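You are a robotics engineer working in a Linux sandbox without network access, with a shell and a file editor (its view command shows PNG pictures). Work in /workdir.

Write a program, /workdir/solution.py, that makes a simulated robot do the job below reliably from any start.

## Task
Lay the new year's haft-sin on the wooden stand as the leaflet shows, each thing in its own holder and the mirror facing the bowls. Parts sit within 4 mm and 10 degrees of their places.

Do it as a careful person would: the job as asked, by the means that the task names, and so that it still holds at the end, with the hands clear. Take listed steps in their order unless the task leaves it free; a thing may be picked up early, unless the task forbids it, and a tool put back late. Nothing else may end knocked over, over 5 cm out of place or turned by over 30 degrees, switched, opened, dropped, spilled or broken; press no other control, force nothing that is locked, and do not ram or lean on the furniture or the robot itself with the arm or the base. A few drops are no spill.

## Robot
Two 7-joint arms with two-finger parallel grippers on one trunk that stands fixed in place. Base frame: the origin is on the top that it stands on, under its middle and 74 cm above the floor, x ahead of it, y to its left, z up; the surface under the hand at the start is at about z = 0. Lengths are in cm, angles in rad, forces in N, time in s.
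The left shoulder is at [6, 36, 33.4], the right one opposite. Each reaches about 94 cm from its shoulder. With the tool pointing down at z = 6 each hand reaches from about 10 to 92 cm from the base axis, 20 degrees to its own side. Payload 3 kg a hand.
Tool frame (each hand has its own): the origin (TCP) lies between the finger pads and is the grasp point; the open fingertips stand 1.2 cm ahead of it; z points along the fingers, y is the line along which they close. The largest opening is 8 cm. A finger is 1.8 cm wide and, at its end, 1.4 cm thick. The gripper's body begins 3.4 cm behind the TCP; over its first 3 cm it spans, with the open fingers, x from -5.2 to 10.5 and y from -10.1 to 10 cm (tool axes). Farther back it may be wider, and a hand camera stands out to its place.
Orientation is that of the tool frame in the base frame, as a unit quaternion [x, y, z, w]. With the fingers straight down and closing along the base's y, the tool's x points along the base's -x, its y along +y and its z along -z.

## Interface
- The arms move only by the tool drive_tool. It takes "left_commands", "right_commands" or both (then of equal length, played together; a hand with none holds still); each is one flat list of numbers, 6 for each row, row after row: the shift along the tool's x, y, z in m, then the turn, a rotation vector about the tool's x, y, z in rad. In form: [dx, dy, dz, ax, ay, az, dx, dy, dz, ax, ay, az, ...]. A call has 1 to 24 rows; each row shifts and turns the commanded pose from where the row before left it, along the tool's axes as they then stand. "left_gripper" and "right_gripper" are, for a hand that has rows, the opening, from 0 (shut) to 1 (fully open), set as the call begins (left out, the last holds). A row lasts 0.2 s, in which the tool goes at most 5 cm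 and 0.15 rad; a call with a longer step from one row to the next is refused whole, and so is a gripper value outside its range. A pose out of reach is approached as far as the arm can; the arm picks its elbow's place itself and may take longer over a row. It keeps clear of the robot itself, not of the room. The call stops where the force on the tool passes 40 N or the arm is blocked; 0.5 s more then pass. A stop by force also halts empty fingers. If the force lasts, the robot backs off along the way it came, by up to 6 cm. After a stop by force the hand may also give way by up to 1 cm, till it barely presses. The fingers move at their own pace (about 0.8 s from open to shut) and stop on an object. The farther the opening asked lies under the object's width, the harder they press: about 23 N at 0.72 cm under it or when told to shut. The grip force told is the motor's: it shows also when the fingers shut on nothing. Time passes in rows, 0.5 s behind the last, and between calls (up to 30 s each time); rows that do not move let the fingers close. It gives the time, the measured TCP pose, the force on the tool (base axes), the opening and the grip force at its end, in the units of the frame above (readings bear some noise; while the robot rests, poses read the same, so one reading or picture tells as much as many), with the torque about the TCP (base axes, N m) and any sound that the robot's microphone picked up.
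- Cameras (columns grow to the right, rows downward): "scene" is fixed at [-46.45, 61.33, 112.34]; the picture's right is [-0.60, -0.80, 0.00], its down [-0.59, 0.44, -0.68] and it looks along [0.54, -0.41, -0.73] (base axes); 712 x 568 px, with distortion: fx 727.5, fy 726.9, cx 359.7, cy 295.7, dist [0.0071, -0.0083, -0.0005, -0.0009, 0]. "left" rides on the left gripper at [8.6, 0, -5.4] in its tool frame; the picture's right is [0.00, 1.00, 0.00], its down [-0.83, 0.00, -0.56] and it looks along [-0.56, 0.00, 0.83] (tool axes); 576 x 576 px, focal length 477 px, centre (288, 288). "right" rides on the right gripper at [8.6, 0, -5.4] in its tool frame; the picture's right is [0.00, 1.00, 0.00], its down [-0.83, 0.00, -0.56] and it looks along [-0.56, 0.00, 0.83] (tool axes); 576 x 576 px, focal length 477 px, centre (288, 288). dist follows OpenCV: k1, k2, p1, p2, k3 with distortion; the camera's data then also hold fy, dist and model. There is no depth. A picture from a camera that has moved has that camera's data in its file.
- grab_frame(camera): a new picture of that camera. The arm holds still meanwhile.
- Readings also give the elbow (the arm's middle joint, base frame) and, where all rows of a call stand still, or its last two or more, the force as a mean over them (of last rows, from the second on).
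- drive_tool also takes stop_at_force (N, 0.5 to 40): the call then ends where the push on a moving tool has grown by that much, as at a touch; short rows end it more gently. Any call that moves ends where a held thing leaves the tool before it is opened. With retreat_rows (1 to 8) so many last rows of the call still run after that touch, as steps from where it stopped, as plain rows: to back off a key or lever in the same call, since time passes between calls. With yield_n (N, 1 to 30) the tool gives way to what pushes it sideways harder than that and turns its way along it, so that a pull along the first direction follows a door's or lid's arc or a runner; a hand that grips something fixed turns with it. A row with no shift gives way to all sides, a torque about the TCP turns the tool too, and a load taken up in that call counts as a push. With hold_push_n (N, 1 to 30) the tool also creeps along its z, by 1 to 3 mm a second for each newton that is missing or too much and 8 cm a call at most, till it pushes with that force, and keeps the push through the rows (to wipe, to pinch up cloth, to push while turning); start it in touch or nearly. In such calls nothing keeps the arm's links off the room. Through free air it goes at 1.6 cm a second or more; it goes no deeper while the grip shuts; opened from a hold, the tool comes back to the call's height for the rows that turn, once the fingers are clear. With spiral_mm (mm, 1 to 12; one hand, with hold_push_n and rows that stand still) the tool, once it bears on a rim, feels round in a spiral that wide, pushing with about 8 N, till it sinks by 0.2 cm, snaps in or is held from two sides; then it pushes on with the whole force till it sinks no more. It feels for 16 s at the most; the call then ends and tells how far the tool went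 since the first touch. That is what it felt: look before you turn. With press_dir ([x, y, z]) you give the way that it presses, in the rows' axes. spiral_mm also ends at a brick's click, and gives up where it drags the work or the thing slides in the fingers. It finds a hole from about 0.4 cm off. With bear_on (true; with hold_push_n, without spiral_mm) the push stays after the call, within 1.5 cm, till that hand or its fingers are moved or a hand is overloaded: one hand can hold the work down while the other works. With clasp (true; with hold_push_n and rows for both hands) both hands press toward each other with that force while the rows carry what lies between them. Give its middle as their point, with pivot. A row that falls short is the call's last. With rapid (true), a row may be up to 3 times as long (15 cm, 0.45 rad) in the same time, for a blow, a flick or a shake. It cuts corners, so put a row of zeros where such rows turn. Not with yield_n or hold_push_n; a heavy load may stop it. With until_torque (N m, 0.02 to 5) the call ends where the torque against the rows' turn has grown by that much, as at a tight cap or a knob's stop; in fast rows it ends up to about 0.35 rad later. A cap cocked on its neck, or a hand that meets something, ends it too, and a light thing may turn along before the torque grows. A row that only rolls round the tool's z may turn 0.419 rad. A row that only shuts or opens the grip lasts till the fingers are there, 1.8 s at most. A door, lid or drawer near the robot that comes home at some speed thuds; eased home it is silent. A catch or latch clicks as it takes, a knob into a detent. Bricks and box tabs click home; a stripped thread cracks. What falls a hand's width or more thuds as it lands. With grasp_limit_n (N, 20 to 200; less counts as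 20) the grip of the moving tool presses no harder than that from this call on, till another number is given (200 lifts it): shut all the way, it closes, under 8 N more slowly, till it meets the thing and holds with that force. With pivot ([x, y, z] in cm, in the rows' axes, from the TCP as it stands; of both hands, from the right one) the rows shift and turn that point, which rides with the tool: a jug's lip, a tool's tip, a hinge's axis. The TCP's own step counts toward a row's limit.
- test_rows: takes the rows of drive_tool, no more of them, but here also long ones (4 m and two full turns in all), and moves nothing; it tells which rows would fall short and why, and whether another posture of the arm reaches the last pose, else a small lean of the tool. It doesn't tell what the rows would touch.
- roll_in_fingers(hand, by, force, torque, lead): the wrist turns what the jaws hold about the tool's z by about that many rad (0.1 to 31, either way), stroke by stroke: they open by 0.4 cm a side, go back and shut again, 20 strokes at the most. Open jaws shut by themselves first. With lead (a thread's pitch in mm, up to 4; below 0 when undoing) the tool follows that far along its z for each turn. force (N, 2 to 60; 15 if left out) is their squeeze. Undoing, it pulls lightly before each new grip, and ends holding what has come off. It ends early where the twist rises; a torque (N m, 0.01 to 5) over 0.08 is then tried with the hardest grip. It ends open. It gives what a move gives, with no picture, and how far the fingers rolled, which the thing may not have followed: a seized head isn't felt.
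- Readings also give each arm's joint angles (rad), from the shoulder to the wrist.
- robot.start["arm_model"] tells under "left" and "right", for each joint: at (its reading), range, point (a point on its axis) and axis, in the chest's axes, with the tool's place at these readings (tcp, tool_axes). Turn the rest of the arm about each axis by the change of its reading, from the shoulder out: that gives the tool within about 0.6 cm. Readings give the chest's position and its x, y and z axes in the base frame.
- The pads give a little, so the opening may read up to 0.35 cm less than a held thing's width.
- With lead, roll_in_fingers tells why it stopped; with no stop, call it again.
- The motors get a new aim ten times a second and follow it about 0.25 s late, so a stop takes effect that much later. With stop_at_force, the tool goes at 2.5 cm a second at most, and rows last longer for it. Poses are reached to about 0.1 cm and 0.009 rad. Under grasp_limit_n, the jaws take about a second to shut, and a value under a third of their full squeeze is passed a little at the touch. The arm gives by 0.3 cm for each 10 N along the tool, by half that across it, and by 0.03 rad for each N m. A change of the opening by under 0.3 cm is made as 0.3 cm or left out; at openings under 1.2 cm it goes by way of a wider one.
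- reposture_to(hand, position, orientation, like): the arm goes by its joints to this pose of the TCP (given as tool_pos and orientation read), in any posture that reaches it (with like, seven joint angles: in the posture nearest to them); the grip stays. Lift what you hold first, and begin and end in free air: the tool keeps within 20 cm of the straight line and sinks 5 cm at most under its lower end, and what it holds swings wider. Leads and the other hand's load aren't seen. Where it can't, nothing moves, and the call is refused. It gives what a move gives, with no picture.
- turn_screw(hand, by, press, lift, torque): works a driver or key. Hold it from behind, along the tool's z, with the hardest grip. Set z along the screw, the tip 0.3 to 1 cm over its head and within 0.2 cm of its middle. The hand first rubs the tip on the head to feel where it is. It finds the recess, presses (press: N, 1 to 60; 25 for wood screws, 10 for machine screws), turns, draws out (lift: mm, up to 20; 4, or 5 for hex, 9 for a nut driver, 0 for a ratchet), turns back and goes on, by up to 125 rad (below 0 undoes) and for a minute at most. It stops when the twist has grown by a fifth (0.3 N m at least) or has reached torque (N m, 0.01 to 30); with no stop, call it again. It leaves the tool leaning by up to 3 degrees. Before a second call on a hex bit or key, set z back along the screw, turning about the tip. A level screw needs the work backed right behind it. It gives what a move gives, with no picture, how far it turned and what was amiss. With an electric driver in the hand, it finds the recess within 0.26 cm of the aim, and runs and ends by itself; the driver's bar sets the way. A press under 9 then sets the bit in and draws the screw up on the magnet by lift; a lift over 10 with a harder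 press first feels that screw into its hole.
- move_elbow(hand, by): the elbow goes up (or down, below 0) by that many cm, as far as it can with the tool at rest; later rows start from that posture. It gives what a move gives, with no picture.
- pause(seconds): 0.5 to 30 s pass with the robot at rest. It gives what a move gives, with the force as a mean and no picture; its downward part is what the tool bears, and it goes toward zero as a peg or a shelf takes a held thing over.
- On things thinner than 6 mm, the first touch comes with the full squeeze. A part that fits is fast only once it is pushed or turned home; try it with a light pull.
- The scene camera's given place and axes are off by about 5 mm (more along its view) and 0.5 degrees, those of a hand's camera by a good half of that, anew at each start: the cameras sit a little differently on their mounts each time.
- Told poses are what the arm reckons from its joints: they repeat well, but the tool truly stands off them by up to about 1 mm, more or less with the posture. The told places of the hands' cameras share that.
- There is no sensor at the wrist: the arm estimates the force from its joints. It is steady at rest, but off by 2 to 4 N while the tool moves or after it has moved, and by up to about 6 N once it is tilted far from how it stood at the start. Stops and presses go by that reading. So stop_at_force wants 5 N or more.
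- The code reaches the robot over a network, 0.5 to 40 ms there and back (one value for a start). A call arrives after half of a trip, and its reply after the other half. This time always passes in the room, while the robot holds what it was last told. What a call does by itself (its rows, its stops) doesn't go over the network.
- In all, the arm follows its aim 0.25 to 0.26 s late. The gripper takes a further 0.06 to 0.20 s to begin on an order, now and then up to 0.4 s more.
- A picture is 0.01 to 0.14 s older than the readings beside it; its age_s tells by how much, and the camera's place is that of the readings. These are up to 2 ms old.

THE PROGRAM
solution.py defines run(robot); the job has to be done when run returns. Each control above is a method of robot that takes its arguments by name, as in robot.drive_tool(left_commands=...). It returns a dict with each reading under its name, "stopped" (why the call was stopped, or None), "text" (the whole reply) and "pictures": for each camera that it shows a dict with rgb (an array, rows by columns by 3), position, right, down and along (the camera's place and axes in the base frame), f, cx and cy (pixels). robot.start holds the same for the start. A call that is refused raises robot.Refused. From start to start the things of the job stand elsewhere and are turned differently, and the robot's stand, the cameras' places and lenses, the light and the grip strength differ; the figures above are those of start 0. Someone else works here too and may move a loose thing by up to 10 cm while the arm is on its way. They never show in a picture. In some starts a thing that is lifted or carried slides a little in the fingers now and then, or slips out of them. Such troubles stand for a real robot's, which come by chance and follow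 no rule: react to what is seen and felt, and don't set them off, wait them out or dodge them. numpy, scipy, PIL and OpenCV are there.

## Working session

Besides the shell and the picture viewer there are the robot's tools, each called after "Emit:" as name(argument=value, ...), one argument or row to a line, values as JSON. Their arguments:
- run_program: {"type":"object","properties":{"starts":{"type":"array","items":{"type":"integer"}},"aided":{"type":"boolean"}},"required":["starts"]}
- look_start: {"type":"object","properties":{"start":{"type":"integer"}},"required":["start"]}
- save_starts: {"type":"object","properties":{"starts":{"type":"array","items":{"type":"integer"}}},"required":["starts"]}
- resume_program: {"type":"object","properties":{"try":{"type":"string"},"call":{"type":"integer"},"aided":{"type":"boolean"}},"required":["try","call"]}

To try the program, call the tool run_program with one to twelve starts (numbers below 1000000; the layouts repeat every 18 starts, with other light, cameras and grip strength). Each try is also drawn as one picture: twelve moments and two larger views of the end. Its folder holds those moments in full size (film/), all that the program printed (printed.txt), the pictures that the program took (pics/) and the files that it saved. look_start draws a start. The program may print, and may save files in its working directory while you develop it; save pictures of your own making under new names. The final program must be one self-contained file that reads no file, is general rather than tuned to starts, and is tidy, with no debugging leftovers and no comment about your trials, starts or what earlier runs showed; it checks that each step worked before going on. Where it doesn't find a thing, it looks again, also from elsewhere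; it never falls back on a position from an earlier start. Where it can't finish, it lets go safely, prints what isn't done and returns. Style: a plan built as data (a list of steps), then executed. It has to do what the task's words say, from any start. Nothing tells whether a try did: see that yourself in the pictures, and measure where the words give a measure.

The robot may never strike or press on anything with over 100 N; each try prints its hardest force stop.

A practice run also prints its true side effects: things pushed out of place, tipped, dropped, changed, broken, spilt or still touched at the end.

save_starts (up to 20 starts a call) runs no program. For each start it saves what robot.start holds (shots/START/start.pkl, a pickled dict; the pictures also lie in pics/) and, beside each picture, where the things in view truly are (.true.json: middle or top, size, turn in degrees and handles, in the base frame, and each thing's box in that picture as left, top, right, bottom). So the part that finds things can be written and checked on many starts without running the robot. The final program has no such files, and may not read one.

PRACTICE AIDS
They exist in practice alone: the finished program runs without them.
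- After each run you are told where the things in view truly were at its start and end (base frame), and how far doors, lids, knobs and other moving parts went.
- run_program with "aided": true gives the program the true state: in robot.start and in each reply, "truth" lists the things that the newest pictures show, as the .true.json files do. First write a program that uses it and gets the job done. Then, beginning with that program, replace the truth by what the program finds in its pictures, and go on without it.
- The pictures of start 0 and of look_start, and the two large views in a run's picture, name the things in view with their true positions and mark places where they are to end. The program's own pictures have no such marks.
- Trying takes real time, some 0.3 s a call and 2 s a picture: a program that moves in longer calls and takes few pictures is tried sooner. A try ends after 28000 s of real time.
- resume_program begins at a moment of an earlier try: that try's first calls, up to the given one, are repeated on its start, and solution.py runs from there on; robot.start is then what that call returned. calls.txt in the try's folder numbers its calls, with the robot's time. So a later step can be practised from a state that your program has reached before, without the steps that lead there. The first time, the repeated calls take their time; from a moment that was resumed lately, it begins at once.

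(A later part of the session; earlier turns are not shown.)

```bash
cd /workdir/dev; cat p2_arm.py; cat p3_sight.py
```

```text
# ------------------------------------------------------------------------------ the arms

CAMERA_AT = np.array([8.6, 0.0, -5.45])
CAMERA_ALONG = np.array([-0.562, 0.0, 0.827])
HAND_BODY = np.vstack([
    grid([-1.9, 1.9], np.linspace(-10, 10, 15), [-3.5, -5.7, -8, -10.2]),
    grid([0], np.linspace(-10.1, 10.1, 15), [-3.4]), grid([0], [-10.1, 10.1], [-5.7, -8, -10.2]),
    grid([-5.2, -2.8], [-1.6, 0, 1.6], [-4.4, -6.3, -8.2]),
    *[grid([x], [-1.4, 1.4], [z]) for x, z in ((7.6, -6.3), (9.8, -4.8), (11.3, -7.1), (9.1, -8.6))],
    grid([4, 6], [0], [-7.6]), circle(4.4, -11, count=10), circle(4.4, -14.5, count=10),
    grid([-3, 3], [-9, -6, 6, 9], [-11, -14.5])])
HAND_HULL = np.vstack([grid([-1.9, 1.9], np.linspace(-10, 10, 5), [-3.5, -10.2]),
                       grid([-5.2, 11.3], [-1.6, 1.6], [-4.6, -8.4]), grid([0], [-5.4, 5.4], [1.2]),
                       grid([-3, 3], [-9, 9], [-14.5])])
LINK_RADII = np.array([6.5, 6.5, 6.2, 6.2, 6.2, 6.0, 6.0, 6.2, 6.0, 5.2, 3.5, 6.0, 5.5, 4.6, 5.0, 5.0])
FOREARM = slice(7, None)           # the balls of LINK_RADII that could meet the arm's own foot
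JOINT_MARGIN = 0.06
ARM_MARGIN = 1.6                   # by which the robot keeps its arms apart
PARKED = np.array([-1.5, 0, 0, 1.9, 0, 1.4, -0.75])    # joints of an idle arm, swung out to its side
RAISED = np.array([-0.45, 0, 2.0, 0, 1.6])             # middle joints that hold the hand high
OPEN = 8.0
OPEN_PAD = np.array([(-0.875, 0.02, -0.6), (-0.875, 0.02, 0.9), (0.875, 0.02, 0.9), (0.875, 0.96, 0.9),
                     (0.875, 0.96, -0.49), (-0.875, 0.86, -0.6)]) + (0, OPEN / 2, 0)
OPEN_PADS = Kind([OPEN_PAD, OPEN_PAD * (1, -1, 1)], [], {}, vivid=1.0)


def finger_points(gap):
    """Points round both fingers in the tool's frame at this opening."""
    cuts = [grid([-half, half], gap / 2 + np.array([inner, outer]), [z])
            for z, half, inner, outer in ((1.2, 0.9, 0, 1.35), (0.2, 0.9, 0, 1.5), (-0.8, 0.9, 0, 1.7),
                                          (-2.0, 1.05, 0.6, 2.5), (-3.2, 1.05, 0.6, 2.65))]
    one = np.vstack(cuts)
    return np.vstack([one, one * (1, -1, 1)])


def hand_points(gap):
    return np.vstack([HAND_BODY, finger_points(gap)])


class Chain:
    """Kinematics of one arm, for many postures at once."""

    def __init__(self, start, side):
        model = start["arm_model"][side]
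        axes, origin = np.array(start["chest axes"]).T, np.array(start["chest position"])
        self.zero, self.limits = np.array(model["at"]), np.array(model["range"])
        self.points = np.array(model["point"]) @ axes.T + origin
        self.axes = np.array(model["axis"]) @ axes.T
        self.axes /= np.linalg.norm(self.axes, axis=1, keepdims=True)
        self.cross = np.array([np.cross(np.eye(3), axis) for axis in self.axes])
        self.tool = pose(axes @ model["tcp"] + origin,
                         Rotation.from_matrix(axes @ np.array(model["tool_axes"]).T).as_rotvec())
        self.shoulder = self.points[0]
        foot = self.shoulder[:2]
        self.foot = [post(7.5, (0, 14), foot), post(6.2, (0, self.shoulder[2]), foot),
                     box(foot[0] + np.array([-16, 2]), foot[1] + np.array([-9.5, 9.5]), (0, 9))]

    def forward(self, q):
        """The tool's poses, and each joint's point and axis."""
        frame = np.tile(np.eye(4), (len(q), 1, 1))
        points, axes = np.empty((2, len(q), 7, 3))
        for i, (point, axis, cross) in enumerate(zip(self.points, self.axes, self.cross)):
            points[:, i] = frame[:, :3, :3] @ point + frame[:, :3, 3]
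            axes[:, i] = frame[:, :3, :3] @ axis
            angle = (q[:, i] - self.zero[i])[:, None, None]
            joint = np.tile(np.eye(4), (len(q), 1, 1))
            joint[:, :3, :3] += np.sin(angle) * cross + (1 - np.cos(angle)) * (cross @ cross)
            joint[:, :3, 3] = point - joint[:, :3, :3] @ point
            frame = frame @ joint
        return frame @ self.tool, points, axes

    def balls(self, q):
        """The tool's poses and the centres of the balls (LINK_RADII) that cover the links."""
        tool, points, axes = self.forward(q)
        shoulder, upper, elbow, wrist, last = (points[:, i] for i in (1, 2, 3, 5, 6))
        back = axes[:, 4] * np.sign((axes[:, 4] * (elbow - wrist)).sum(1, keepdims=True))
        side, ahead = -axes[:, 5] * np.sign(self.shoulder[1]), tool[:, :3, 2]
        centres = [shoulder + 7 * axes[:, 1], shoulder - 7 * axes[:, 1],
                   *[shoulder + part * (upper - shoulder) for part in (0.35, 0.55, 0.75)],
                   elbow + 5.5 * axes[:, 3], elbow - 5.5 * axes[:, 3],
                   wrist + 30 * back, wrist + 22 * back, wrist + 16 * back + 5 * side,
                   wrist + 9 * back + 9 * side, wrist + 7 * side, wrist,
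                   last - 5 * ahead, last - 10.7 * ahead, last - 14.5 * ahead]
        return tool, np.stack(centres, 1)

    def strain(self, q):
        """Grows steeply as joints near their limits, and mildly as the elbow swings out."""
        share = (q - self.limits.mean(1)) / (np.ptp(self.limits, axis=1) / 2)
        return (share ** 10).sum(-1) + 0.15 * q[..., 2] ** 2

    def step(self, q, target, relax=0.0):
        """One least step of the joints towards the targets; gives it and the miss before it."""
        tool, points, axes = self.forward(q)
        twist = Rotation.from_matrix(target[:, :3, :3] @ np.swapaxes(tool[:, :3, :3], 1, 2))
        miss = np.c_[(target[:, :3, 3] - tool[:, :3, 3]) / 40, twist.as_rotvec()]
        jacobian = np.concatenate([np.cross(axes, tool[:, None, :3, 3] - points) / 40, axes], 2)
        low, high = self.limits[:, 0] + JOINT_MARGIN, self.limits[:, 1] - JOINT_MARGIN
        share = (q - self.limits.mean(1)) / (np.ptp(self.limits, axis=1) / 2)
        wish = -relax * (3 * share ** 9 + 0.3 * q * np.eye(7)[2])
        free = np.ones_like(q)
        for _ in range(2):
            usable = jacobian * free[..., None]
            gram = np.swapaxes(usable, 1, 2) @ usable + 1e-3 * np.eye(6)
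            left = miss - (wish[:, None] @ usable)[:, 0]
            change = wish * free + (usable @ np.linalg.solve(gram, left[..., None]))[..., 0]
            free = free * np.where((q + change < low) | (q + change > high), 0.05, 1)
        change /= np.maximum(1, np.abs(change).max(1, keepdims=True) / 0.5)
        return np.clip(q + change, low, high), 40 * np.linalg.norm(miss, axis=1)

    def postures(self, targets):
        """Easy postures that reach the targets: their target's index, and their joints."""
        toward = targets[:, :2, 3] - self.shoulder[:2]
        swing = np.arctan2(toward[:, 1], toward[:, 0]) * self.axes[0, 2]
        seeds = np.array([(0, 0, 0, 2.2, roll, 1.0, twist)
                          for roll in (0, 1.5, -1.5) for twist in (-2.4, 0.8)])
        q = (seeds + swing[:, None, None] * np.eye(7)[0]).reshape(-1, 7)
        index = np.repeat(np.arange(len(targets)), len(seeds))
        for relax in [0.0] * 6 + [0.25] * 16 + [0.0] * 5:
            q, miss = self.step(q, targets[index], relax)
        kept = []
        for i in np.argsort(self.strain(q)):
            first = index[i] * len(seeds)
            twins = (k for k in kept if first <= k < first + len(seeds))
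            if miss[i] < 0.1 and all(np.abs(q[i] - q[k]).max() > 0.8 for k in twins):
                kept.append(i)
        return index[kept], q[kept]

    def follow(self, q, paths):
        """The joints along paths (n, steps, 4, 4) of the tool, and whether they keep to them."""
        along, kept = [], np.ones(len(q), bool)
        for targets in np.swapaxes(paths, 0, 1):
            before = q
            for _ in range(4):
                q, miss = self.step(q, targets)
            kept &= (miss < 0.3) & (np.abs(q - before).max(1) < 1.0)
            along.append(q)
        return np.stack(along, 1), kept

    def room(self, q, parts, solids, low=()):
        """How far the arm keeps from itself and the robot's other parts, and how far from solids.

        Only the links, not the hand, have to keep clear of what is low.
        """
        tool, centres = self.balls(q.reshape(-1, 7))
        hand = moved(tool, HAND_HULL)
        to_links = np.linalg.norm(hand[:, :, None] - centres[:, None, :5], axis=3) - LINK_RADII[:5]
        own = np.min([to_links.min((1, 2)), clearance(hand, self.foot, ARM_MARGIN),
                      clearance(centres[:, FOREARM], self.foot, LINK_RADII[FOREARM]),
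                      clearance(hand, parts), clearance(centres, parts, LINK_RADII)], 0)
        world = np.minimum(clearance(hand, solids), clearance(centres, [*solids, *low], LINK_RADII))
        return own.reshape(q.shape[:-1]), world.reshape(q.shape[:-1])

    def solids(self, q):
        """The whole arm in this posture, as something for the other arm to keep clear of."""
        tool, centres = self.balls(q[None])
        hand = box((-5.5, 11.5), (-10.2, 10.2), (-15, 1.2)).at(tool[0])
        parts = self.foot + [hand] + [ball(*one) for one in zip(centres[0], LINK_RADII)]
        return [replace(part, grown=part.grown + ARM_MARGIN) for part in parts]


class Arm:
    """One arm of the robot: its readings and its moves."""

    def __init__(self, robot, readings, side):
        self.robot, self.readings, self.side = robot, readings, side
        self.sign = 1 if side == "left" else -1
        self.chain = Chain(robot.start, side)
        self.camera_fix, self.white = np.eye(4), np.full(3, np.log(180), np.float32)
        self.camera_mount = np.linalg.inv(self.tool) @ camera_frame(robot.start["pictures"][side])
        self.stand = None          # the stand's frame as this arm reckons it

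    @property
    def tool(self):
        turn = Rotation.from_quat(self.readings[self.side + "_orientation"]).as_rotvec()
        return pose(self.readings[self.side + "_tool_pos"], turn)

    @property
    def joints(self):
        return np.array(self.readings[self.side + "_joint angles"])

    @property
    def gap(self):
        return self.readings[self.side + "_finger_gap"]

    def call(self, control, **arguments):
        try:
            reply = getattr(self.robot, control)(**arguments)
        except self.robot.Refused as refusal:
            raise Trouble(f"the {self.side} arm refused a move: {refusal}") from None
        self.readings.update(reply)
        return reply

    def rows(self, path, stride, swing):
        """Rows that take the tool through the poses, each no longer than stride and swing."""
        rows, at = [], self.tool
        for target, longest in zip(path, np.broadcast_to(stride, len(path))):
            shift, turn = target[:3, 3] - at[:3, 3], turn_between(at, target)
            count = int(max(np.linalg.norm(shift) / longest, np.linalg.norm(turn) / swing)) + 1
            for _ in range(count):
                rows.append([*(shift / count @ at[:3, :3] / 100), *(turn / count)])
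                at = shifted(at @ pose(turn=turn / count), shift / count)
        return np.array(rows)

    def drive(self, path, stride=4.0, swing=0.13, gap=None, **options):
        """Move the tool through the poses; gives the reason if the robot stopped on the way."""
        rows = self.rows(path, stride, swing)
        if gap is not None:
            options[self.side + "_gripper"] = min(gap / 8, 1.0)
        for part in np.array_split(rows, -(-len(rows) // 24)):
            reply = self.call("drive_tool", **{self.side + "_commands": part.ravel().tolist()}, **options)
            if reply["stopped"]:
                return reply["stopped"]
        return None

    def move(self, path, **options):
        """Move through free air; anything but arriving is trouble."""
        stopped = self.drive(path, **options)
        miss = np.linalg.norm(path[-1][:3, 3] - self.tool[:3, 3])
        if stopped or miss > 0.6:
            raise Trouble(f"the {self.side} hand did not arrive: {stopped or f'{miss:.1f} cm short'}")

    def can_follow(self, path):
        """Ask the robot whether its own joints would keep to the path."""
        rows = self.rows(path, stride=100, swing=2).ravel().tolist()
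        try:
            return "fall short" not in self.robot.test_rows(**{self.side + "_commands": rows})["text"]
        except self.robot.Refused:
            return False

    def set_gap(self, gap):
        self.call("drive_tool", **{self.side + "_commands": [0.0] * 6,
                                   self.side + "_gripper": float(np.clip(gap / 8, 0, 1))})

    def swing(self, postures):
        """Go by the joints through the postures, in legs that are nearly straight; tells whether it did."""
        postures = np.vstack([self.joints, postures])
        tools = self.chain.forward(postures)[0]

        def straight(first, last):
            return all(np.abs(values[first:last + 1] - np.linspace(values[first], values[last], last - first + 1)
                              ).max() < most for values, most in ((tools[:, :3, 3], 9.0), (postures, 0.1)))

        at = 0
        while at < len(postures) - 1:
            at = max(last for last in range(at + 1, len(postures)) if straight(at, last))
            turn = Rotation.from_matrix(tools[at, :3, :3]).as_quat()
            try:
                if self.call("reposture_to", hand=self.side, position=tools[at, :3, 3].tolist(),
                             orientation=turn.tolist(), like=postures[at].tolist())["stopped"]:
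                    return False
            except Trouble:
                return False
        return True


def joint_ways(start, end):
    """Postures along the straight way between two, and along ways by a raised arm."""
    first, half, last = (np.r_[q[0], RAISED, q[6]] for q in (start, (start + end) / 2, end))
    return [np.vstack([np.linspace(a, b, int(np.abs(a - b).max() / 0.08) + 2)[1:]
                       for a, b in zip([start, *stops], [*stops, end])])
            for stops in ([], [half], [first], [last], [first, last])]


def camera_frame(picture):
    out = pose(picture["position"])
    out[:3, :3] = np.array([picture["right"], picture["down"], picture["along"]]).T
    return out


def viewpoint(target, distance, yaw, lean):
    """The tool pose at which its camera looks at the target from this far."""
    tool = tool_pose([0, 0, 0, yaw, lean])
    return shifted(tool, np.array(target) - tool[:3, :3] @ (CAMERA_AT + distance * CAMERA_ALONG))


# ------------------------------------------------------------------------------ measuring in pictures

EDGE = 0.05                        # least step of the log brightness over a pixel that is an edge
OFFSET_STEP = 0.5                  # pixels between the samples across an outline
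CELL, MAP_CORNER, MAP_CELLS = 0.5, (-15.0, -95.0), (210, 380)      # the map of the table
CHANCE = np.random.default_rng(0).uniform(-1, 1, (1500, 6)) * (np.arange(1500) > 0)[:, None]


class View:
    """One picture of a hand's camera."""

    def __init__(self, arm, picture):
        self.arm, self.told = arm, camera_frame(picture)
        self.tool = self.told @ np.linalg.inv(arm.camera_mount)
        self.focal, self.centre = picture["f"], np.array([picture["cx"], picture["cy"]]) - 0.5
        self.screens = np.split(moved(self.tool, finger_points(arm.gap)), 2)
        rgb = picture["rgb"].astype(np.float32)
        self.log = cv2.GaussianBlur(np.log(rgb + 20), (0, 0), 0.7)
        self.glare = rgb.min(2) > 235
        tint = np.log(cv2.GaussianBlur(rgb, (0, 0), 0.8) + 8)
        table = (np.ptp(tint, axis=2) < 0.4) & (rgb.max(2) < 250) & (rgb.min(2) > 60) & (self.mask() > 0)
        if table.mean() > 0.1:
            arm.white = np.median(tint[table][::7], axis=0)
        red, green, blue = np.moveaxis(tint - arm.white, 2, 0)
        saturation, hue = cv2.cartToPolar(red - green, green - blue, angleInDegrees=True)
        self.brightness = (red + green + blue) / 3
        self.colours = {name: np.packbits((np.abs((hue - middle + 180) % 360 - 180) <= leeway)
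                                          & (saturation >= dull) & (saturation <= vivid)
                                          & (self.brightness >= dark) & (self.brightness <= bright))
                        for name, (middle, leeway, (dull, vivid), (dark, bright)) in COLOURS.items()}

    @property
    def frame(self):
        return self.told @ self.arm.camera_fix

    def colour(self, name):
        """One where the picture has this colour, else zero."""
        bits = np.unpackbits(self.colours[name], count=self.glare.size)
        return bits.reshape(self.glare.shape).astype(np.float32)

    def whole(self):
        """The mask that leaves out only the picture's border."""
        return np.pad(np.ones(np.array(self.glare.shape) - 4, np.float32), 2)

    def project(self, points, frame=None):
        frame = self.frame if frame is None else frame
        local = (points - frame[:3, 3]) @ frame[:3, :3]
        return local[..., :2] / np.maximum(local[..., 2:], 0.5) * self.focal + self.centre

    def depth(self, points):
        return (points - self.frame[:3, 3]) @ self.frame[:3, 2]

    def telling(self, colour):
        """Where the picture can tell this colour: glare looks pale, whatever lies under it."""
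        return ~self.glare | (COLOURS[colour][3][1] >= 1)

    def mask(self, shapes=()):
        """One where neither a hand nor these convex shapes are in the way, else zero."""
        mask = self.whole()
        for i, shape in enumerate([*self.screens, *shapes]):
            if self.depth(shape).max() > 1:
                hull = cv2.convexHull(self.project(shape).astype(np.int32))
                cv2.fillConvexPoly(mask, hull, 0)
                cv2.polylines(mask, [hull], True, 0, 15 if i < len(self.screens) else 3)
        return mask

    def mask_for(self, thing, things, heap=True):
        """The mask that leaves out what stands between the camera and the thing."""
        def away(other):
            return np.linalg.norm(other.place[:2] - self.frame[:2, 3]) - 0.5 * other.kind.hull[:, 2].max()
        nearer = [other for other in things if other is not thing and not other.kind.floor
                  and (thing.kind.floor or away(other) < away(thing))]
        return self.mask([moved(other.frame, other.kind.hull) for other in nearer if other.kind.grip]
                         + [moved(thing.frame, shape) for shape in thing.kind.heap if heap])

    def shows(self, thing, things=()):
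        """The share of the thing that is in the picture and not behind something."""
        mask = self.mask_for(thing, things, heap=False)
        return sample(mask, self.project(moved(thing.frame, thing.kind.hull))).mean()

    def laid_flat(self, image, z):
        """The image as it falls on the cells of the table's map, at height z."""
        lens = np.array([[self.focal, 0, self.centre[0]], [0, self.focal, self.centre[1]], [0, 0, 1]])
        cells = np.c_[(0, CELL, 0), (CELL, 0, 0), (*MAP_CORNER, z) - self.frame[:3, 3]]
        flat = cv2.warpPerspective(image, lens @ self.frame[:3, :3].T @ cells, MAP_CELLS[::-1],
                                   flags=cv2.INTER_LINEAR | cv2.WARP_INVERSE_MAP)
        return flat * float(z < self.frame[2, 3] - 2)

    def outline(self, frame, shapes, spacing=4):
        """Points of the shapes, in their own frame, along their outlines; and the normals there."""
        points, normals = [], []
        for shape in shapes:
            pixels = self.project(moved(frame, shape))
            order = cv2.convexHull(pixels.astype(np.float32), returnPoints=False)[:, 0]
            sides = pixels[np.roll(order, -1)] - pixels[order]
            lengths = np.linalg.norm(sides, axis=1)
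            ends = np.cumsum(lengths)
            at = np.linspace(0, ends[-1], int(np.clip(ends[-1] / spacing, 12, 400)), endpoint=False)
            side = np.searchsorted(ends, at, "right")
            rest = ((ends[side] - at) / lengths[side])[:, None]
            points.append(shape[order][side] * rest + shape[np.roll(order, -1)][side] * (1 - rest))
            normals.append(sides[side, ::-1] * (1, -1) / lengths[side, None])
        return np.vstack(points), np.vstack(normals)

    def facing(self, frame, points, normals):
        """How squarely a thing's surface, for one frame or a stack of them, faces the camera there."""
        eye = (self.frame[:3, 3] - frame[..., None, :3, 3]) @ frame[..., :3, :3]
        return (unit(eye - points) * normals).sum(-1)

    def contours(self, frame, kind):
        """The outlines of a kind of thing, with what the camera sees of its tenon and its bands."""
        ahead = [shape for shape in kind.outlines if self.depth(moved(frame, shape)).min() > 1]
        parts = [self.outline(frame, ahead or kind.outlines)]
        if kind.tenon and (frame[2, 3] > STAND_TOP + 2 or lies(frame)):
            points, normals = self.outline(frame, kind.tenon, spacing=2)
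            apart = self.project(moved(frame, points))[:, None] - self.project(moved(frame, parts[0][0]))
            shown = (apart * parts[0][1]).sum(2).max(1) > 2
            parts.append((points[shown], normals[shown]))
        for radius, z, slope in kind.bands:
            points, normals = self.outline(frame, [circle(radius, z)])
            outward = np.cos(slope * DEG) * points * (1, 1, 0) / radius + np.sin(slope * DEG) * UP
            shown = self.facing(frame, points, outward) > 0.2
            parts.append((points[shown], normals[shown]))
        return [np.vstack(part) for part in zip(*parts)]

    def edges(self, pixels, normals, reach, mask, vivid):
        """The strength of edges across an outline, up to reach pixels to either side."""
        offsets = np.arange(-reach - OFFSET_STEP, reach + 1.5 * OFFSET_STEP, OFFSET_STEP)
        spots = pixels[:, None] + offsets[:, None] * normals[:, None]
        along = normals[:, None, ::-1] * (1, -1)
        shades = sample(self.log, np.array([spots - along, spots, spots + along]))
        shades = vivid * shades + (vivid ** -0.5 - vivid) * shades.mean(-1, keepdims=True)
        before, after, shades = shades[0], shades[2], shades.mean(0)
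        across = np.linalg.norm(shades[:, 2:] - shades[:, :-2], axis=2)
        strength = np.maximum(across - np.linalg.norm(after - before, axis=2)[:, 1:-1] / 2, 0)
        return np.where(sample(mask, spots[:, 1:-1]) > 0.99, strength, np.nan)


def sample(image, pixels):
    """The image at these places; zero outside it."""
    flat = pixels.reshape(-1, 2).astype(np.float32)
    table = np.pad(flat, ((0, -len(flat) % 1024), (0, 0))).reshape(-1, 1024, 2)
    values = cv2.remap(image, table, None, cv2.INTER_LINEAR).reshape(-1, *image.shape[2:])
    return values[:len(flat)].reshape(pixels.shape[:-1] + image.shape[2:])


def nearest_edges(strength, reach):
    """For each row of strengths the offset of the edge that it most likely means, or nan."""
    offsets = np.linspace(-reach, reach, strength.shape[1])[1:-1]
    low, mid, high = strength[:, :-2], strength[:, 1:-1], strength[:, 2:]
    worth = np.where((mid >= low) & (mid > high) & (mid > EDGE), mid, 0)
    best = np.argmax(worth * np.exp(-(offsets / reach) ** 2), 1)
    low, mid, high, worth = (part[np.arange(len(best)), best] for part in (low, mid, high, worth))
    fine = OFFSET_STEP / 2 * (low - high) / np.minimum(low - 2 * mid + high, -1e-6)
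    return np.where(worth > 0, offsets[best] + fine, np.nan)


@dataclass
class Fit:
    frame: np.ndarray
    agreed: float                  # share of the outline in view that lies on an edge
    seen: float                    # share of the outline that is in view


def nudged(frame, pivot, change):
    """The frame shifted and turned about a pivot pose, in that pose's axes."""
    return pivot @ pose(change[:3], change[3:6]) @ np.linalg.inv(pivot) @ frame


def fit_outline(views, masks, kind, frame, spread, pivot=None, camera_spread=None):
    """Move a frame till the outlines of this kind of thing lie on the edges in the views.

    spread tells how far it may be off along and about the axes of the pivot; with
    camera_spread the place of the views' camera on its hand is corrected too.
    """
    pivot = frame if pivot is None else pivot
    arm, first_fix = views[0].arm, views[0].arm.camera_fix
    scale = np.r_[spread, np.zeros(6) if camera_spread is None else camera_spread]
    loose = np.flatnonzero(scale)

    def placed(values):
        change = np.zeros(12)
        change[loose] = values * scale[loose]
        return nudged(frame, pivot, change), pose(change[6:9], change[9:])

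    def linearised(values, reach):
        """Edge strengths across all outlines, and how each value shifts the outlines."""
        steps = np.vstack([0 * values, 0.01 * np.eye(len(values))])
        frames, fixes = zip(*[placed(values + step) for step in steps])
        parts = [(view, mask, kind, frames) for view, mask in zip(views, masks)]
        if camera_spread is not None:
            parts += [(view, view.whole(), OPEN_PADS, [view.tool] * len(steps)) for view in views]
        strengths, slopes = [], []
        for view, mask, shown, places in parts:
            points, normals = view.contours(places[0], shown)
            pixels = np.array([view.project(moved(at, points), view.frame @ fix)
                               for at, fix in zip(places, fixes)])
            strengths.append(view.edges(pixels[0], normals, reach, mask, shown.vivid))
            slopes.append(((pixels[1:] - pixels[0]) * normals).sum(2).T / 0.01)
        return np.vstack(strengths), np.vstack(slopes)

    values = np.zeros(len(loose))
    for width in (1.5, 0.5, 0.2) if camera_spread is None else ():
        slopes = linearised(values, 1)[1]
        reach = int(np.clip(width * np.percentile(np.abs(slopes).sum(1), 80), 2, 60))
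        strength = np.minimum(np.nan_to_num(linearised(values, reach)[0], nan=EDGE / 2), 3 * EDGE)
        strength = cv2.GaussianBlur(strength, (0, 1), 0.5 + reach / 12)
        every = -(-len(slopes) // 300)
        trials = width * CHANCE[:, :len(values)]
        columns = np.rint((trials @ slopes[::every].T + reach) / OFFSET_STEP).astype(int)
        worth = strength[np.arange(0, len(slopes), every), np.clip(columns, 0, strength.shape[1] - 1)]
        values = values + trials[np.argmax(worth.mean(1) * (1 - 0.02 * np.square(values + trials).sum(1)))]
    for reach in (2, 2, 2) if camera_spread is None else (10, 8, 6, 4, 3, 2, 2, 2):
        strength, slopes = linearised(values, reach)
        offsets = nearest_edges(strength, reach)
        found = ~np.isnan(offsets)
        step = np.zeros(len(values))
        for _ in range(4):
            weight = 0.5 / (1 + np.square((offsets[found] - slopes[found] @ step) / (reach / 4)))
            weighted = slopes[found].T * weight
            step = np.linalg.solve(weighted @ slopes[found] + np.eye(len(values)),
                                   weighted @ offsets[found] - values)
        values = values + step
    frame, fix = placed(values)
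    arm.camera_fix = first_fix @ fix
    in_view = ~np.isnan(strength).any(1)
    on_edge = np.abs(offsets - slopes @ step)[in_view] < 1.0
    return Fit(frame, on_edge.sum() / max(in_view.sum(), 20), in_view.mean())


def calibrate(views, stand):
    """Set the camera of these views right by the open pads and the stand; gives the stand's fit."""
    shifts = []
    for view in views:
        pads = fit_outline([view], [view.whole()], OPEN_PADS, view.tool, (0.35, 0.35, 0.35, 0, 0, 0))
        shifts.append((view.tool[:3, 3] - pads.frame[:3, 3]) @ view.frame[:3, :3])
    views[0].arm.camera_fix = views[0].arm.camera_fix @ pose(np.median(shifts, 0))
    masks, spread = [view.mask() for view in views], (1, 1, 0, 0, 0, 2 * DEG)
    rough = fit_outline(views, masks, stand.kind, stand.frame, spread)
    return fit_outline(views, masks, stand.kind, rough.frame, spread,
                       camera_spread=(0.3, 0.3, 0.3, 0.01, 0.01, 0.01))
```

```bash
cd /workdir/dev; cat p4_find.py; cat p6_scene.py
```

```text
# ------------------------------------------------------------------------------ finding things

FOUND = 0.4                        # the least quality of a sighting that counts


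def likely_frames(views, masks, kind, count):
    """The places on the table where the kind's colours match best."""
    shares = {}
    for colour, points in kind.marks.items():
        for z in np.unique(points[:, 2]):
            hits = 0
            for view, mask in zip(views, masks):
                known = mask * view.telling(colour)
                hits = hits + view.laid_flat(np.dstack([view.colour(colour) * known, known]), z)
            shares[colour, z] = (hits[..., 0] + 0.03) / (hits[..., 1] + 0.1)
    headings = [0.0] if kind.round else np.arange(-180, 180, 5) * DEG
    scores = np.ones((len(headings), *MAP_CELLS), np.float32)
    for score, yaw in zip(scores, headings):
        for colour, points in kind.marks.items():
            cells = np.rint(moved(pose(turn=(0, 0, yaw)), points)[:, :2] / CELL).astype(int)
            share = sum(np.roll(shares[colour, z], -cell, (0, 1)) for cell, z in zip(cells, points[:, 2]))
            score *= (share / len(points)) ** (1 / len(kind.marks))
    best = scores.max(0)
    standing_out = cv2.GaussianBlur(best, (0, 0), 1) - 0.6 * cv2.GaussianBlur(best, (0, 0), 4 / CELL)
    frames = []
    for _ in range(count):
        row, column = np.unravel_index(np.argmax(standing_out), MAP_CELLS)
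        if standing_out[row, column] < 0.15:
            break
        place = (MAP_CORNER[0] + row * CELL, MAP_CORNER[1] + column * CELL, 0)
        frames.append(pose(place, (0, 0, headings[np.argmax(scores[:, row, column])])))
        cv2.circle(standing_out, (int(column), int(row)), int(3 / CELL), 0, -1)
    return frames


def resemblance(views, masks, kind, frames):
    """For each frame, how well the skin lies on its colours and those end with it; 0.5 if it is hidden."""
    hits, total = 0, 1e-3
    for view, mask in zip(views, masks):
        for colour, (points, normals) in kind.skin.items():
            patches = cv2.morphologyEx(view.colour(colour), cv2.MORPH_CLOSE, np.ones((5, 5)))
            facing = view.facing(frames, points, normals)
            for places, counted, sign in (points, facing > 0.2, 1), (points + 0.5 * normals, abs(facing) < 0.2, -1):
                votes = sample((patches - 0.5) * mask, view.project(moved(frames, places)))
                hits, total = hits + sign * (votes * counted).sum(-1), total + counted.sum(-1)
    return 0.5 + hits / total


def likeness(view, thing):
    """How well the thing's marks bear it out, or its skin if it is seen from the side: 0 to 1."""
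    kind, shares = thing.kind, []
    if kind.skin and (lies(thing.frame) or view.frame[2, 3] < thing.middle[2] + 10):
        return min(1.0, 1.4 * resemblance([view], [view.mask()], kind, thing.frame))
    for colour, points in kind.marks.items():
        pixels = view.project(moved(thing.frame, points))
        known = sample(view.mask() * view.telling(colour), pixels) > 0.99
        if known.mean() < 0.3:
            return 0.0
        shares.append(min(1.0, 1.2 * sample(view.colour(colour), pixels)[known].mean()))
    rough = np.abs(np.diff(sample(view.brightness, pixels)[known])).mean()
    unlike = max(0.0, kind.rough[0] - rough, rough - kind.rough[1])
    return np.prod(shares) ** (1 / len(shares)) / (1 + (unlike / 0.04) ** 2)


def measured(views, thing, things, spread, pivot=None):
    """The thing as its outline in the views places it."""
    masks = [view.mask_for(thing, things) for view in views]
    fit = fit_outline(views, masks, thing.kind, thing.frame, spread, pivot)
    seen = replace(thing, frame=fit.frame, agreed=fit.agreed)
    seen.quality = (max(likeness(view, seen) for view in views)
                    * min(1.0, fit.agreed / thing.kind.crisp) * min(1.0, fit.seen / 0.35))
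    return seen


def remeasured(views, thing, things, across):
    """The thing where it rests, if it is no farther than this from where it was thought to be."""
    if lies(thing.frame):
        return measured(views, thing, things, (across, across, 0, 0, 0.03, 0.1), axial(thing))
    swaying = {"mirror": (0, 0.07, 0.05), "candle": (0.02, 0.02, 0)}.get(thing.name, (0, 0, 0))
    return measured(views, thing, things, (across, across, 0, *swaying))


def axial(thing):
    """A level frame in the middle of a thing, with x the way that it is tilted."""
    return pose(thing.middle, azimuth(thing.frame) * UP)


def contained(view, thing):
    """One if the thing's colour ends at its outline, down to zero if it goes on all round."""
    if not thing.kind.round or len(thing.kind.marks) > 1:
        return 1.0
    points, normals = view.outline(thing.frame, [thing.kind.hull])
    outside = view.project(moved(thing.frame, points)) + 3 * normals
    return np.clip(1.1 - 2 * sample(view.colour(*thing.kind.marks), outside).mean(), 0, 1)


def stem_direction(views, apple):
    """The way from an apple's middle to the thin dark line of its stem, and how clearly that shows."""
    ways = directions(4000)
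    darkness, count = 0, 0.5
    for view in views:
        size = 2 * int(0.3 * view.focal / view.depth(apple.middle)) + 1
        lines = cv2.morphologyEx(view.log[..., 0], cv2.MORPH_BLACKHAT, np.ones((size, size))) * view.mask()
        along = sample(lines, view.project(apple.middle + np.linspace(2.2, 2.8, 5)[:, None, None] * ways))
        facing = ways @ unit(view.frame[:3, 3] - apple.middle) > 0.1
        darkness, count = darkness + facing * np.sqrt(along).mean(0), count + facing
    return ways[np.argmax(darkness / count)], np.max(darkness / count)


def shows_back(views, mirror):
    """Whether the mirror's dark back shows where its glass should be."""
    points = moved(mirror.frame, grid([0], np.linspace(-3, 3, 5), [5, 7, 9, 11]))
    return sum((sample(view.colour("plum") * view.mask(), view.project(points)).mean() > 0.7)
               * unit(points.mean(0) - view.frame[:3, 3]) @ mirror.frame[:3, 0] for view in views) > 0.25


def faced(views, thing):
    """The thing's frame, turned where its outline can't tell: by a mirror's back or an apple's stem."""
    if thing.name == "mirror" and shows_back(views, thing):
        return thing.frame @ pose(turn=np.pi * UP)
    if thing.name == "apple":
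        way, clearness = stem_direction(views, thing)
        turn = turn_onto(thing.frame[:3, 2], way if clearness > 0.27 else np.array([0.01, 0, -1]))
        if np.linalg.norm(turn) > 11 * DEG:
            return nudged(thing.frame, pose(thing.middle), np.r_[0, 0, 0, turn])
    return thing.frame


def grounded(frame, things):
    """The frame, lifted onto what is there to stand on."""
    floors = [thing.kind.floor for thing in things
              if thing.solids()[0].distance(np.array([*frame[:2, 3], 0.3])) < 0]
    return shifted(frame, max(floors, default=0.0) * UP)


def hiding(views, things):
    """Masks for the views that leave out these things."""
    return [view.mask([moved(thing.frame, thing.kind.hull) for thing in things]) for view in views]


def sightings(views, name, things):
    """Upright things of this kind that the views may show."""
    kind = KINDS[name]
    deceiving = [thing for thing in things if thing.name in ("leaflet", "mirror") and kind.round]
    found = []
    frames = likely_frames(views, hiding(views, deceiving), kind, kind.count + 3 + 5 * (name == "garlic"))
    if name == "stand":
        frames += [frame @ pose(turn=np.pi * UP) for frame in frames[:1]]
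    for frame in frames:
        guess = Thing(name, grounded(frame, things) if kind.grip else frame)
        if name == "mirror":
            guess.frame = guess.frame @ pose(turn=np.pi * UP * (frame[0, 0] < 0))
            guess.frame = faced(views, guess)
        spread = (1, 1, 0, 0, 0, 0) if kind.round else (1.2, 1.2, 0, 0, 0, 4 * DEG)
        for view in sorted(views, key=lambda view: -likeness(view, guess))[:3]:
            if likeness(view, guess):
                seen = measured([view], guess, things, spread)
                seen.quality *= contained(view, seen) * view.shows(seen) ** 2 if kind.grip else 1
                found.append(seen)
    return found


def find(views, names, things):
    """The best sightings of these kinds, no two in the same place nor in one that is taken."""
    found = []
    seen = [thing for name in names if views for thing in sightings(views, name, things)]
    for thing in sorted(seen, key=lambda thing: -thing.quality):
        rivals = [other for other in things + found if (other.kind.grip > 0) == (thing.kind.grip > 0)]
        if (thing.quality > FOUND and sum(other.name == thing.name for other in rivals) < thing.kind.count
                and all(np.linalg.norm((other.place - thing.place)[:2]) > 3 for other in rivals)):
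            found.append(thing)
    return found


def glimpses(views, name, things):
    """Poses, turned every way, that lay the skin of a thing of this kind on its colours in the views."""
    kind, found = KINDS[name], []
    if not kind.skin or not views:
        return find(views, [name], things)
    masks = hiding(views, [thing for thing in things if not thing.kind.floor])
    blob = replace(kind, marks={next(iter(kind.skin)): disc(1.5, 2.5)})
    middles = [spot[:3, 3] + 2.5 * UP for spot in likely_frames(views, masks, blob, 2)]
    upright = sorted(likely_frames(views, masks, kind, 8), key=lambda spot: -resemblance(views, masks, kind, spot))
    middles += [spot[:3, 3] + kind.middle + UP for spot in upright[:2]]
    for i, middle in enumerate(middles):
        if any(np.linalg.norm(middle - other) < 2.5 for other in middles[:i]):
            continue
        frames = np.array([pose(middle, turn_onto(UP, way)) @ pose(-kind.middle) for way in directions(60)])
        for size, chances in zip(np.geomspace(2, 0.2, 12), np.split(CHANCE[:240], 12)):
            steps = [pose(kind.middle + chance[:3], (0.02 if kind.stout else 0.3) * chance[3:]) @ pose(-kind.middle)
                     for chance in size * np.vstack([CHANCE[0], chances])]
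            trials = frames[:, None] @ np.array(steps)
            scores = resemblance(views, masks, kind, trials)
            frames = trials[np.arange(len(frames)), scores.argmax(1)]
        found += [Thing(name, frame, score) for frame, score in zip(frames, scores.max(1))]
    found.sort(key=lambda thing: -thing.quality)
    return [thing for thing in found if thing.quality > max(0.58, found[0].quality - 0.15)]


def find_anyhow(views, name, things):
    """The best sighting of a thing of this kind, upright or fallen, in several views; or None."""
    def refined(guess, size):
        return measured(views, guess, things, size * np.repeat([0.2, 0.08], 3), axial(guess))

    def worth(seen):
        agreed = np.mean([measured([view], seen, things, (0.1, 0.1, 0.1, 0, 0, 0)).agreed for view in views])
        colours = resemblance(views, masks, seen.kind, seen.frame) if seen.kind.skin else 0.0
        return agreed + colours + 0.3 * min(0.0, 0.1 + moved(seen.frame, seen.kind.hull)[:, 2].min())

    masks = hiding(views, [thing for thing in things if not thing.kind.floor])
    rough = sorted((refined(guess, 2.5) for guess in glimpses(views, name, things)), key=lambda seen: seen.agreed)
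    found = [refined(refined(guess, 2.0), 1.0) for guess in rough[-10:]]
    found += [remeasured(views, guess, things, 0.4) for guess in find(views, [name], things)]
    best = max((seen for seen in found if seen.quality > FOUND), key=worth, default=None)
    if not best:
        return None
    best.frame = faced(views, best)
    best = refined(best, 0.5)
    if not lies(best.frame):
        upright = replace(best, frame=pose(best.place, heading(best.frame) * UP))
        upright = measured(views, upright, things, (0.3, 0.3, 0.3, 0, 0, 0))
        best = upright if upright.agreed > best.agreed - 0.1 else best
    floor = grounded(shifted(best.frame, -best.place[2] * UP), things)
    if not lies(floor) and abs(floor[2, 3] - best.place[2]) < 0.45:
        best.frame = floor
    return best


# ------------------------------------------------------------------------------ looking about

# Views of the table, for the left hand and mirrored for the right: target, distance, yaw, lean.
SURVEY = [((50, 16, 0), 58, 0, -15), ((18, 18, 0), 55, 0, -45), ((18, 56, 0), 55, 40, -35),
          ((50, 52, 0), 58, 10, -15)]
STAND_VIEWS = [(70, -22), (0, -5), (-90, -15), (-160, -28)]
SEARCH_SPOTS = grid([8, 28, 48, 66], np.linspace(-66, 66, 7), [0])
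UNSEEN = {"leaflet": box((45, 80), (-90, 90), (0, 27)),       # where these may be till they are found
          "mirror": box((-5, 80), (-90, 90), (0, 18))}
MOVABLE = [name for name, kind in KINDS.items() if kind.grip]
FINDING_ORDER = [["stand"], ["leaflet"], ["rack"], ["egg rest"], ["mirror"], MOVABLE]


@dataclass
class Outlook:
    """A posture to look from."""
    cost: float
    along: np.ndarray              # the way that the camera looks
    joints: np.ndarray


class Scene:
    """What is known of the table, and the looks of the empty hands that keep it up to date."""

    def __init__(self, robot):
        readings = dict(robot.start)
        self.arms = [Arm(robot, readings, side) for side in ("left", "right")]
        self.things, self.last_seen = [], {}

    def named(self, name):
        return next((thing for thing in self.things if thing.name == name), None)

    def missing(self, names):
        return [name for name in names
                if sum(thing.name == name for thing in self.things) < KINDS[name].count]

    def lose(self, thing, place):
        self.things.remove(thing)
        self.last_seen[thing.name] = np.array([*place[:2], 2.0])

    def other(self, arm):
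        return self.arms[arm is self.arms[0]]

    def room_along(self, arm, postures):
        """The room that the arm has in these postures: to the robot, and to everything else."""
        idle = self.other(arm)
        standing = [solid for thing in self.things for solid in thing.solids()]
        standing += [solid for name, solid in UNSEEN.items() if not self.named(name)]
        return arm.chain.room(postures, MAST + idle.chain.solids(idle.joints), [TABLE, *WALL, *standing])

    def travel(self, arm, q):
        """Take the empty hand to a posture, over everything on the table; tells whether it could."""
        def cost(way):
            own, world = self.room_along(arm, way)
            slack = max(0.0, LINK_ROOM + 0.5 - min(world[0], world[-1]))
            return crowding(np.maximum(own, -1), world + slack).max() + 0.01 * len(way)

        if arm.tool[2, 3] < TRAVEL_HEIGHT - 1:
            arm.drive([at_height(arm.tool, TRAVEL_HEIGHT)])
        if arm.gap < OPEN - 0.2:
            arm.set_gap(OPEN)
        tried = []
        while np.abs(arm.joints - q).max() > 0.03:
            ways = joint_ways(arm.joints, q)
            costs = [np.inf if i in tried else cost(way) for i, way in enumerate(ways)]
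            tried.append(np.argmin(costs))
            if min(costs) == np.inf:
                return False
            if arm.swing(ways[tried[-1]]):
                break
        return True

    def take_over(self, arm):
        """Get the other arm out of this one's way."""
        self.travel(self.other(arm), PARKED)

    def ease(self, arm, postures):
        """What it costs to look from these postures; endless where there is too little room."""
        own, world = self.room_along(arm, postures)
        return 2 * arm.chain.strain(postures) + crowding(own - 1.5, world - 1.0)

    def look_from(self, arm, target, distance, yaw, lean):
        """A list with the view from there, or an empty one if the arm can't get there."""
        self.take_over(arm)
        postures = arm.chain.postures(viewpoint(target, distance, yaw * arm.sign * DEG, lean * DEG)[None])[1]
        for q in postures:
            if self.ease(arm, q[None])[0] < np.inf and self.travel(arm, q):
                return [picture(arm)]
        return []

    def outlooks(self, arm, target, distances, leans, screens=()):
        """Postures with a free sight of the target, the easiest first."""
        screens = [*screens, *MAST, *[solid for one in self.arms for solid in one.chain.foot]]
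        screens += [solid for thing in self.things for solid in thing.solids()
                    if not thing.kind.floor and np.linalg.norm((thing.middle - target)[:2]) > 2]
        sides = grid(distances, np.arange(-180, 180, 15) * DEG, np.array(leans) * DEG)
        tools = np.array([viewpoint(target, *side) for side in sides])
        index, postures = arm.chain.postures(tools)
        if not len(index):
            return []
        sights = np.linspace(target, moved(tools[index], CAMERA_AT[None])[:, 0], 30, axis=1)[:, 2:]
        costs = self.ease(arm, postures) + 0.1 * sides[index, 0] + 2 * squeeze(clearance(sights, screens), 0.5, 3)
        return [Outlook(costs[i], tools[index[i], :3, :3] @ CAMERA_ALONG, postures[i])
                for i in np.argsort(costs) if costs[i] < np.inf]

    def views_from(self, arm, outlooks, count, apart, views=()):
        """These views and more, up to the count, from the first outlooks that are this angle apart."""
        views = list(views)
        for outlook in outlooks:
            if (len(views) < count and all(outlook.along @ view.frame[:3, 2] < np.cos(apart) for view in views)
                    and self.travel(arm, outlook.joints)):
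                views.append(picture(arm))
        return views

    def look_round(self, target, count, distances=(38, 48)):
        """Up to this many views of a place, from sides that are well apart."""
        views = []
        for arm in sorted(self.arms, key=lambda arm: abs(np.linalg.norm(target - arm.chain.shoulder) - 50)):
            if len(views) < count:
                self.take_over(arm)
                views = self.views_from(arm, self.outlooks(arm, target, distances, (0, -15)), count, 30 * DEG, views)
        return views

    def take_stock(self, names, views):
        """Enter what the views show of these kinds, and look for the rest where they show least."""
        def enter(views):
            for group in FINDING_ORDER:
                self.things += find(views, self.missing(name for name in group if name in names), self.things)

        def coverage(spot):
            return sum(view.shows(Thing("apple", pose(spot)), self.things) > 0.9 for view in views)

        enter(views)
        for spot in sorted(SEARCH_SPOTS, key=coverage) if self.missing(names) else ():
            enter(self.look_round(spot, 2))
            if not self.missing(names):
                return

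    def survey(self):
        """Find the stand, set the cameras right by its holders, and find everything round it."""
        for arm in self.arms:
            back = shifted(arm.tool, (min(0, 58 - arm.tool[0, 3]), 0, 2))
            arm.drive([back, at_height(back, 40)])
        for arm in sorted(self.arms, key=lambda arm: -arm.sign * arm.tool[1, 3]):
            self.travel(arm, PARKED)
        views = [view for arm in self.arms for target, *rest in SURVEY
                 for view in self.look_from(arm, np.array(target) * (1, arm.sign, 1), *rest)]
        self.take_stock(["stand"], views)
        stand = self.named("stand")
        if not stand:
            raise DeadEnd("the stand was not found")
        top = stand.place + STAND_TOP * UP
        for arm in self.arms[::-1]:
            close = [view for side in STAND_VIEWS for view in self.look_from(arm, top, 42, *side)]
            fit = calibrate(close, stand) if len(close) > 1 else None
            if not fit or fit.agreed < 0.6:
                raise DeadEnd("the stand's holders could not be made out")
            stand.frame = arm.stand = fit.frame
            views += close
        self.take_stock(KINDS, views)

    def search(self, name):
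        """Look for a thing, upright or fallen: where it was last seen, then all over the table."""
        near = self.last_seen.get(name, self.named("stand").place)
        for spot in [near, *sorted(SEARCH_SPOTS, key=lambda spot: np.linalg.norm(spot - near))]:
            for glimpsed in glimpses(self.look_round(spot, 2), name, self.things)[:1]:
                views = self.look_round(glimpsed.middle, 3, (30, 38, 48))
                seen = find_anyhow(views, name, self.things)
                if seen:
                    self.things.append(seen)
                    for view in views:
                        self.refresh(view, but=seen)
                    return
        raise DeadEnd(f"the {name} was not found")

    def find_lost(self):
        while self.missing(MOVABLE):
            self.search(self.missing(MOVABLE)[0])

    def refresh(self, view, but=None):
        """Bring the loose things up to date with a view; gives those that it should show but doesn't."""
        unsure = [thing for thing in self.things if thing.kind.grip and not thing.holder and thing is not but]
        gone = []
        for thing in unsure[:]:
            if view.shows(thing, self.things) > 0.7 and view.depth(thing.middle) < 65:
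                seen = remeasured([view], thing, self.things, 0.5)
                if seen.quality > FOUND:
                    thing.frame = seen.frame
                    unsure.remove(thing)
                else:
                    gone.append(thing)
        sure = [thing for thing in self.things if thing not in unsure]
        for seen in find([view], {thing.name for thing in unsure}, sure):
            thing = min((thing for thing in unsure if thing.name == seen.name),
                        key=lambda thing: np.linalg.norm(thing.place - seen.place))
            if (not lies(thing.frame) and np.linalg.norm(thing.place - seen.place) < 13
                    and (thing in gone or seen.quality > 0.8 and view.depth(seen.middle) < 65)):
                thing.frame = seen.frame
                gone = [other for other in gone if other is not thing]
        return gone

    def review_stand(self, count):
        """Look whether the stand is still in its place, and follow it if not; gives the views."""
        stand = self.named("stand")
        views = self.look_round(stand.place + STAND_TOP * UP, count)
        guesses = [stand, *find(views, ["stand"], [])] if views else []
        seen = max((measured(views, guess, self.things, (0.5, 0.5, 0, 0, 0, DEG)) for guess in guesses),
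                   key=lambda seen: seen.agreed, default=stand)
        shift = seen.frame @ np.linalg.inv(stand.frame)
        if seen.quality > FOUND and np.linalg.norm(seen.place - stand.place) + 20 * abs(heading(shift)) > 0.4:
            for thing in [stand, *[thing for thing in self.things if thing.holder]]:
                thing.frame = shift @ thing.frame
            for arm in self.arms:
                arm.stand = shift @ arm.stand
        return views

    def stand_shift(self, view, near):
        """The move that takes the stand, round a pose on it, to where the view shows it."""
        stand = self.named("stand")
        seen = measured([view], replace(stand, frame=view.arm.stand), self.things,
                        (0.15, 0.15, 0.08, 0, 0, 0.2 * DEG), near)
        return seen.frame @ np.linalg.inv(stand.frame)


def picture(arm):
    """A view from the arm's camera, once the arm has come to rest."""
    arm.call("pause", seconds=0.5)
    return View(arm, arm.robot.grab_frame(camera=arm.side)["pictures"][arm.side])
```

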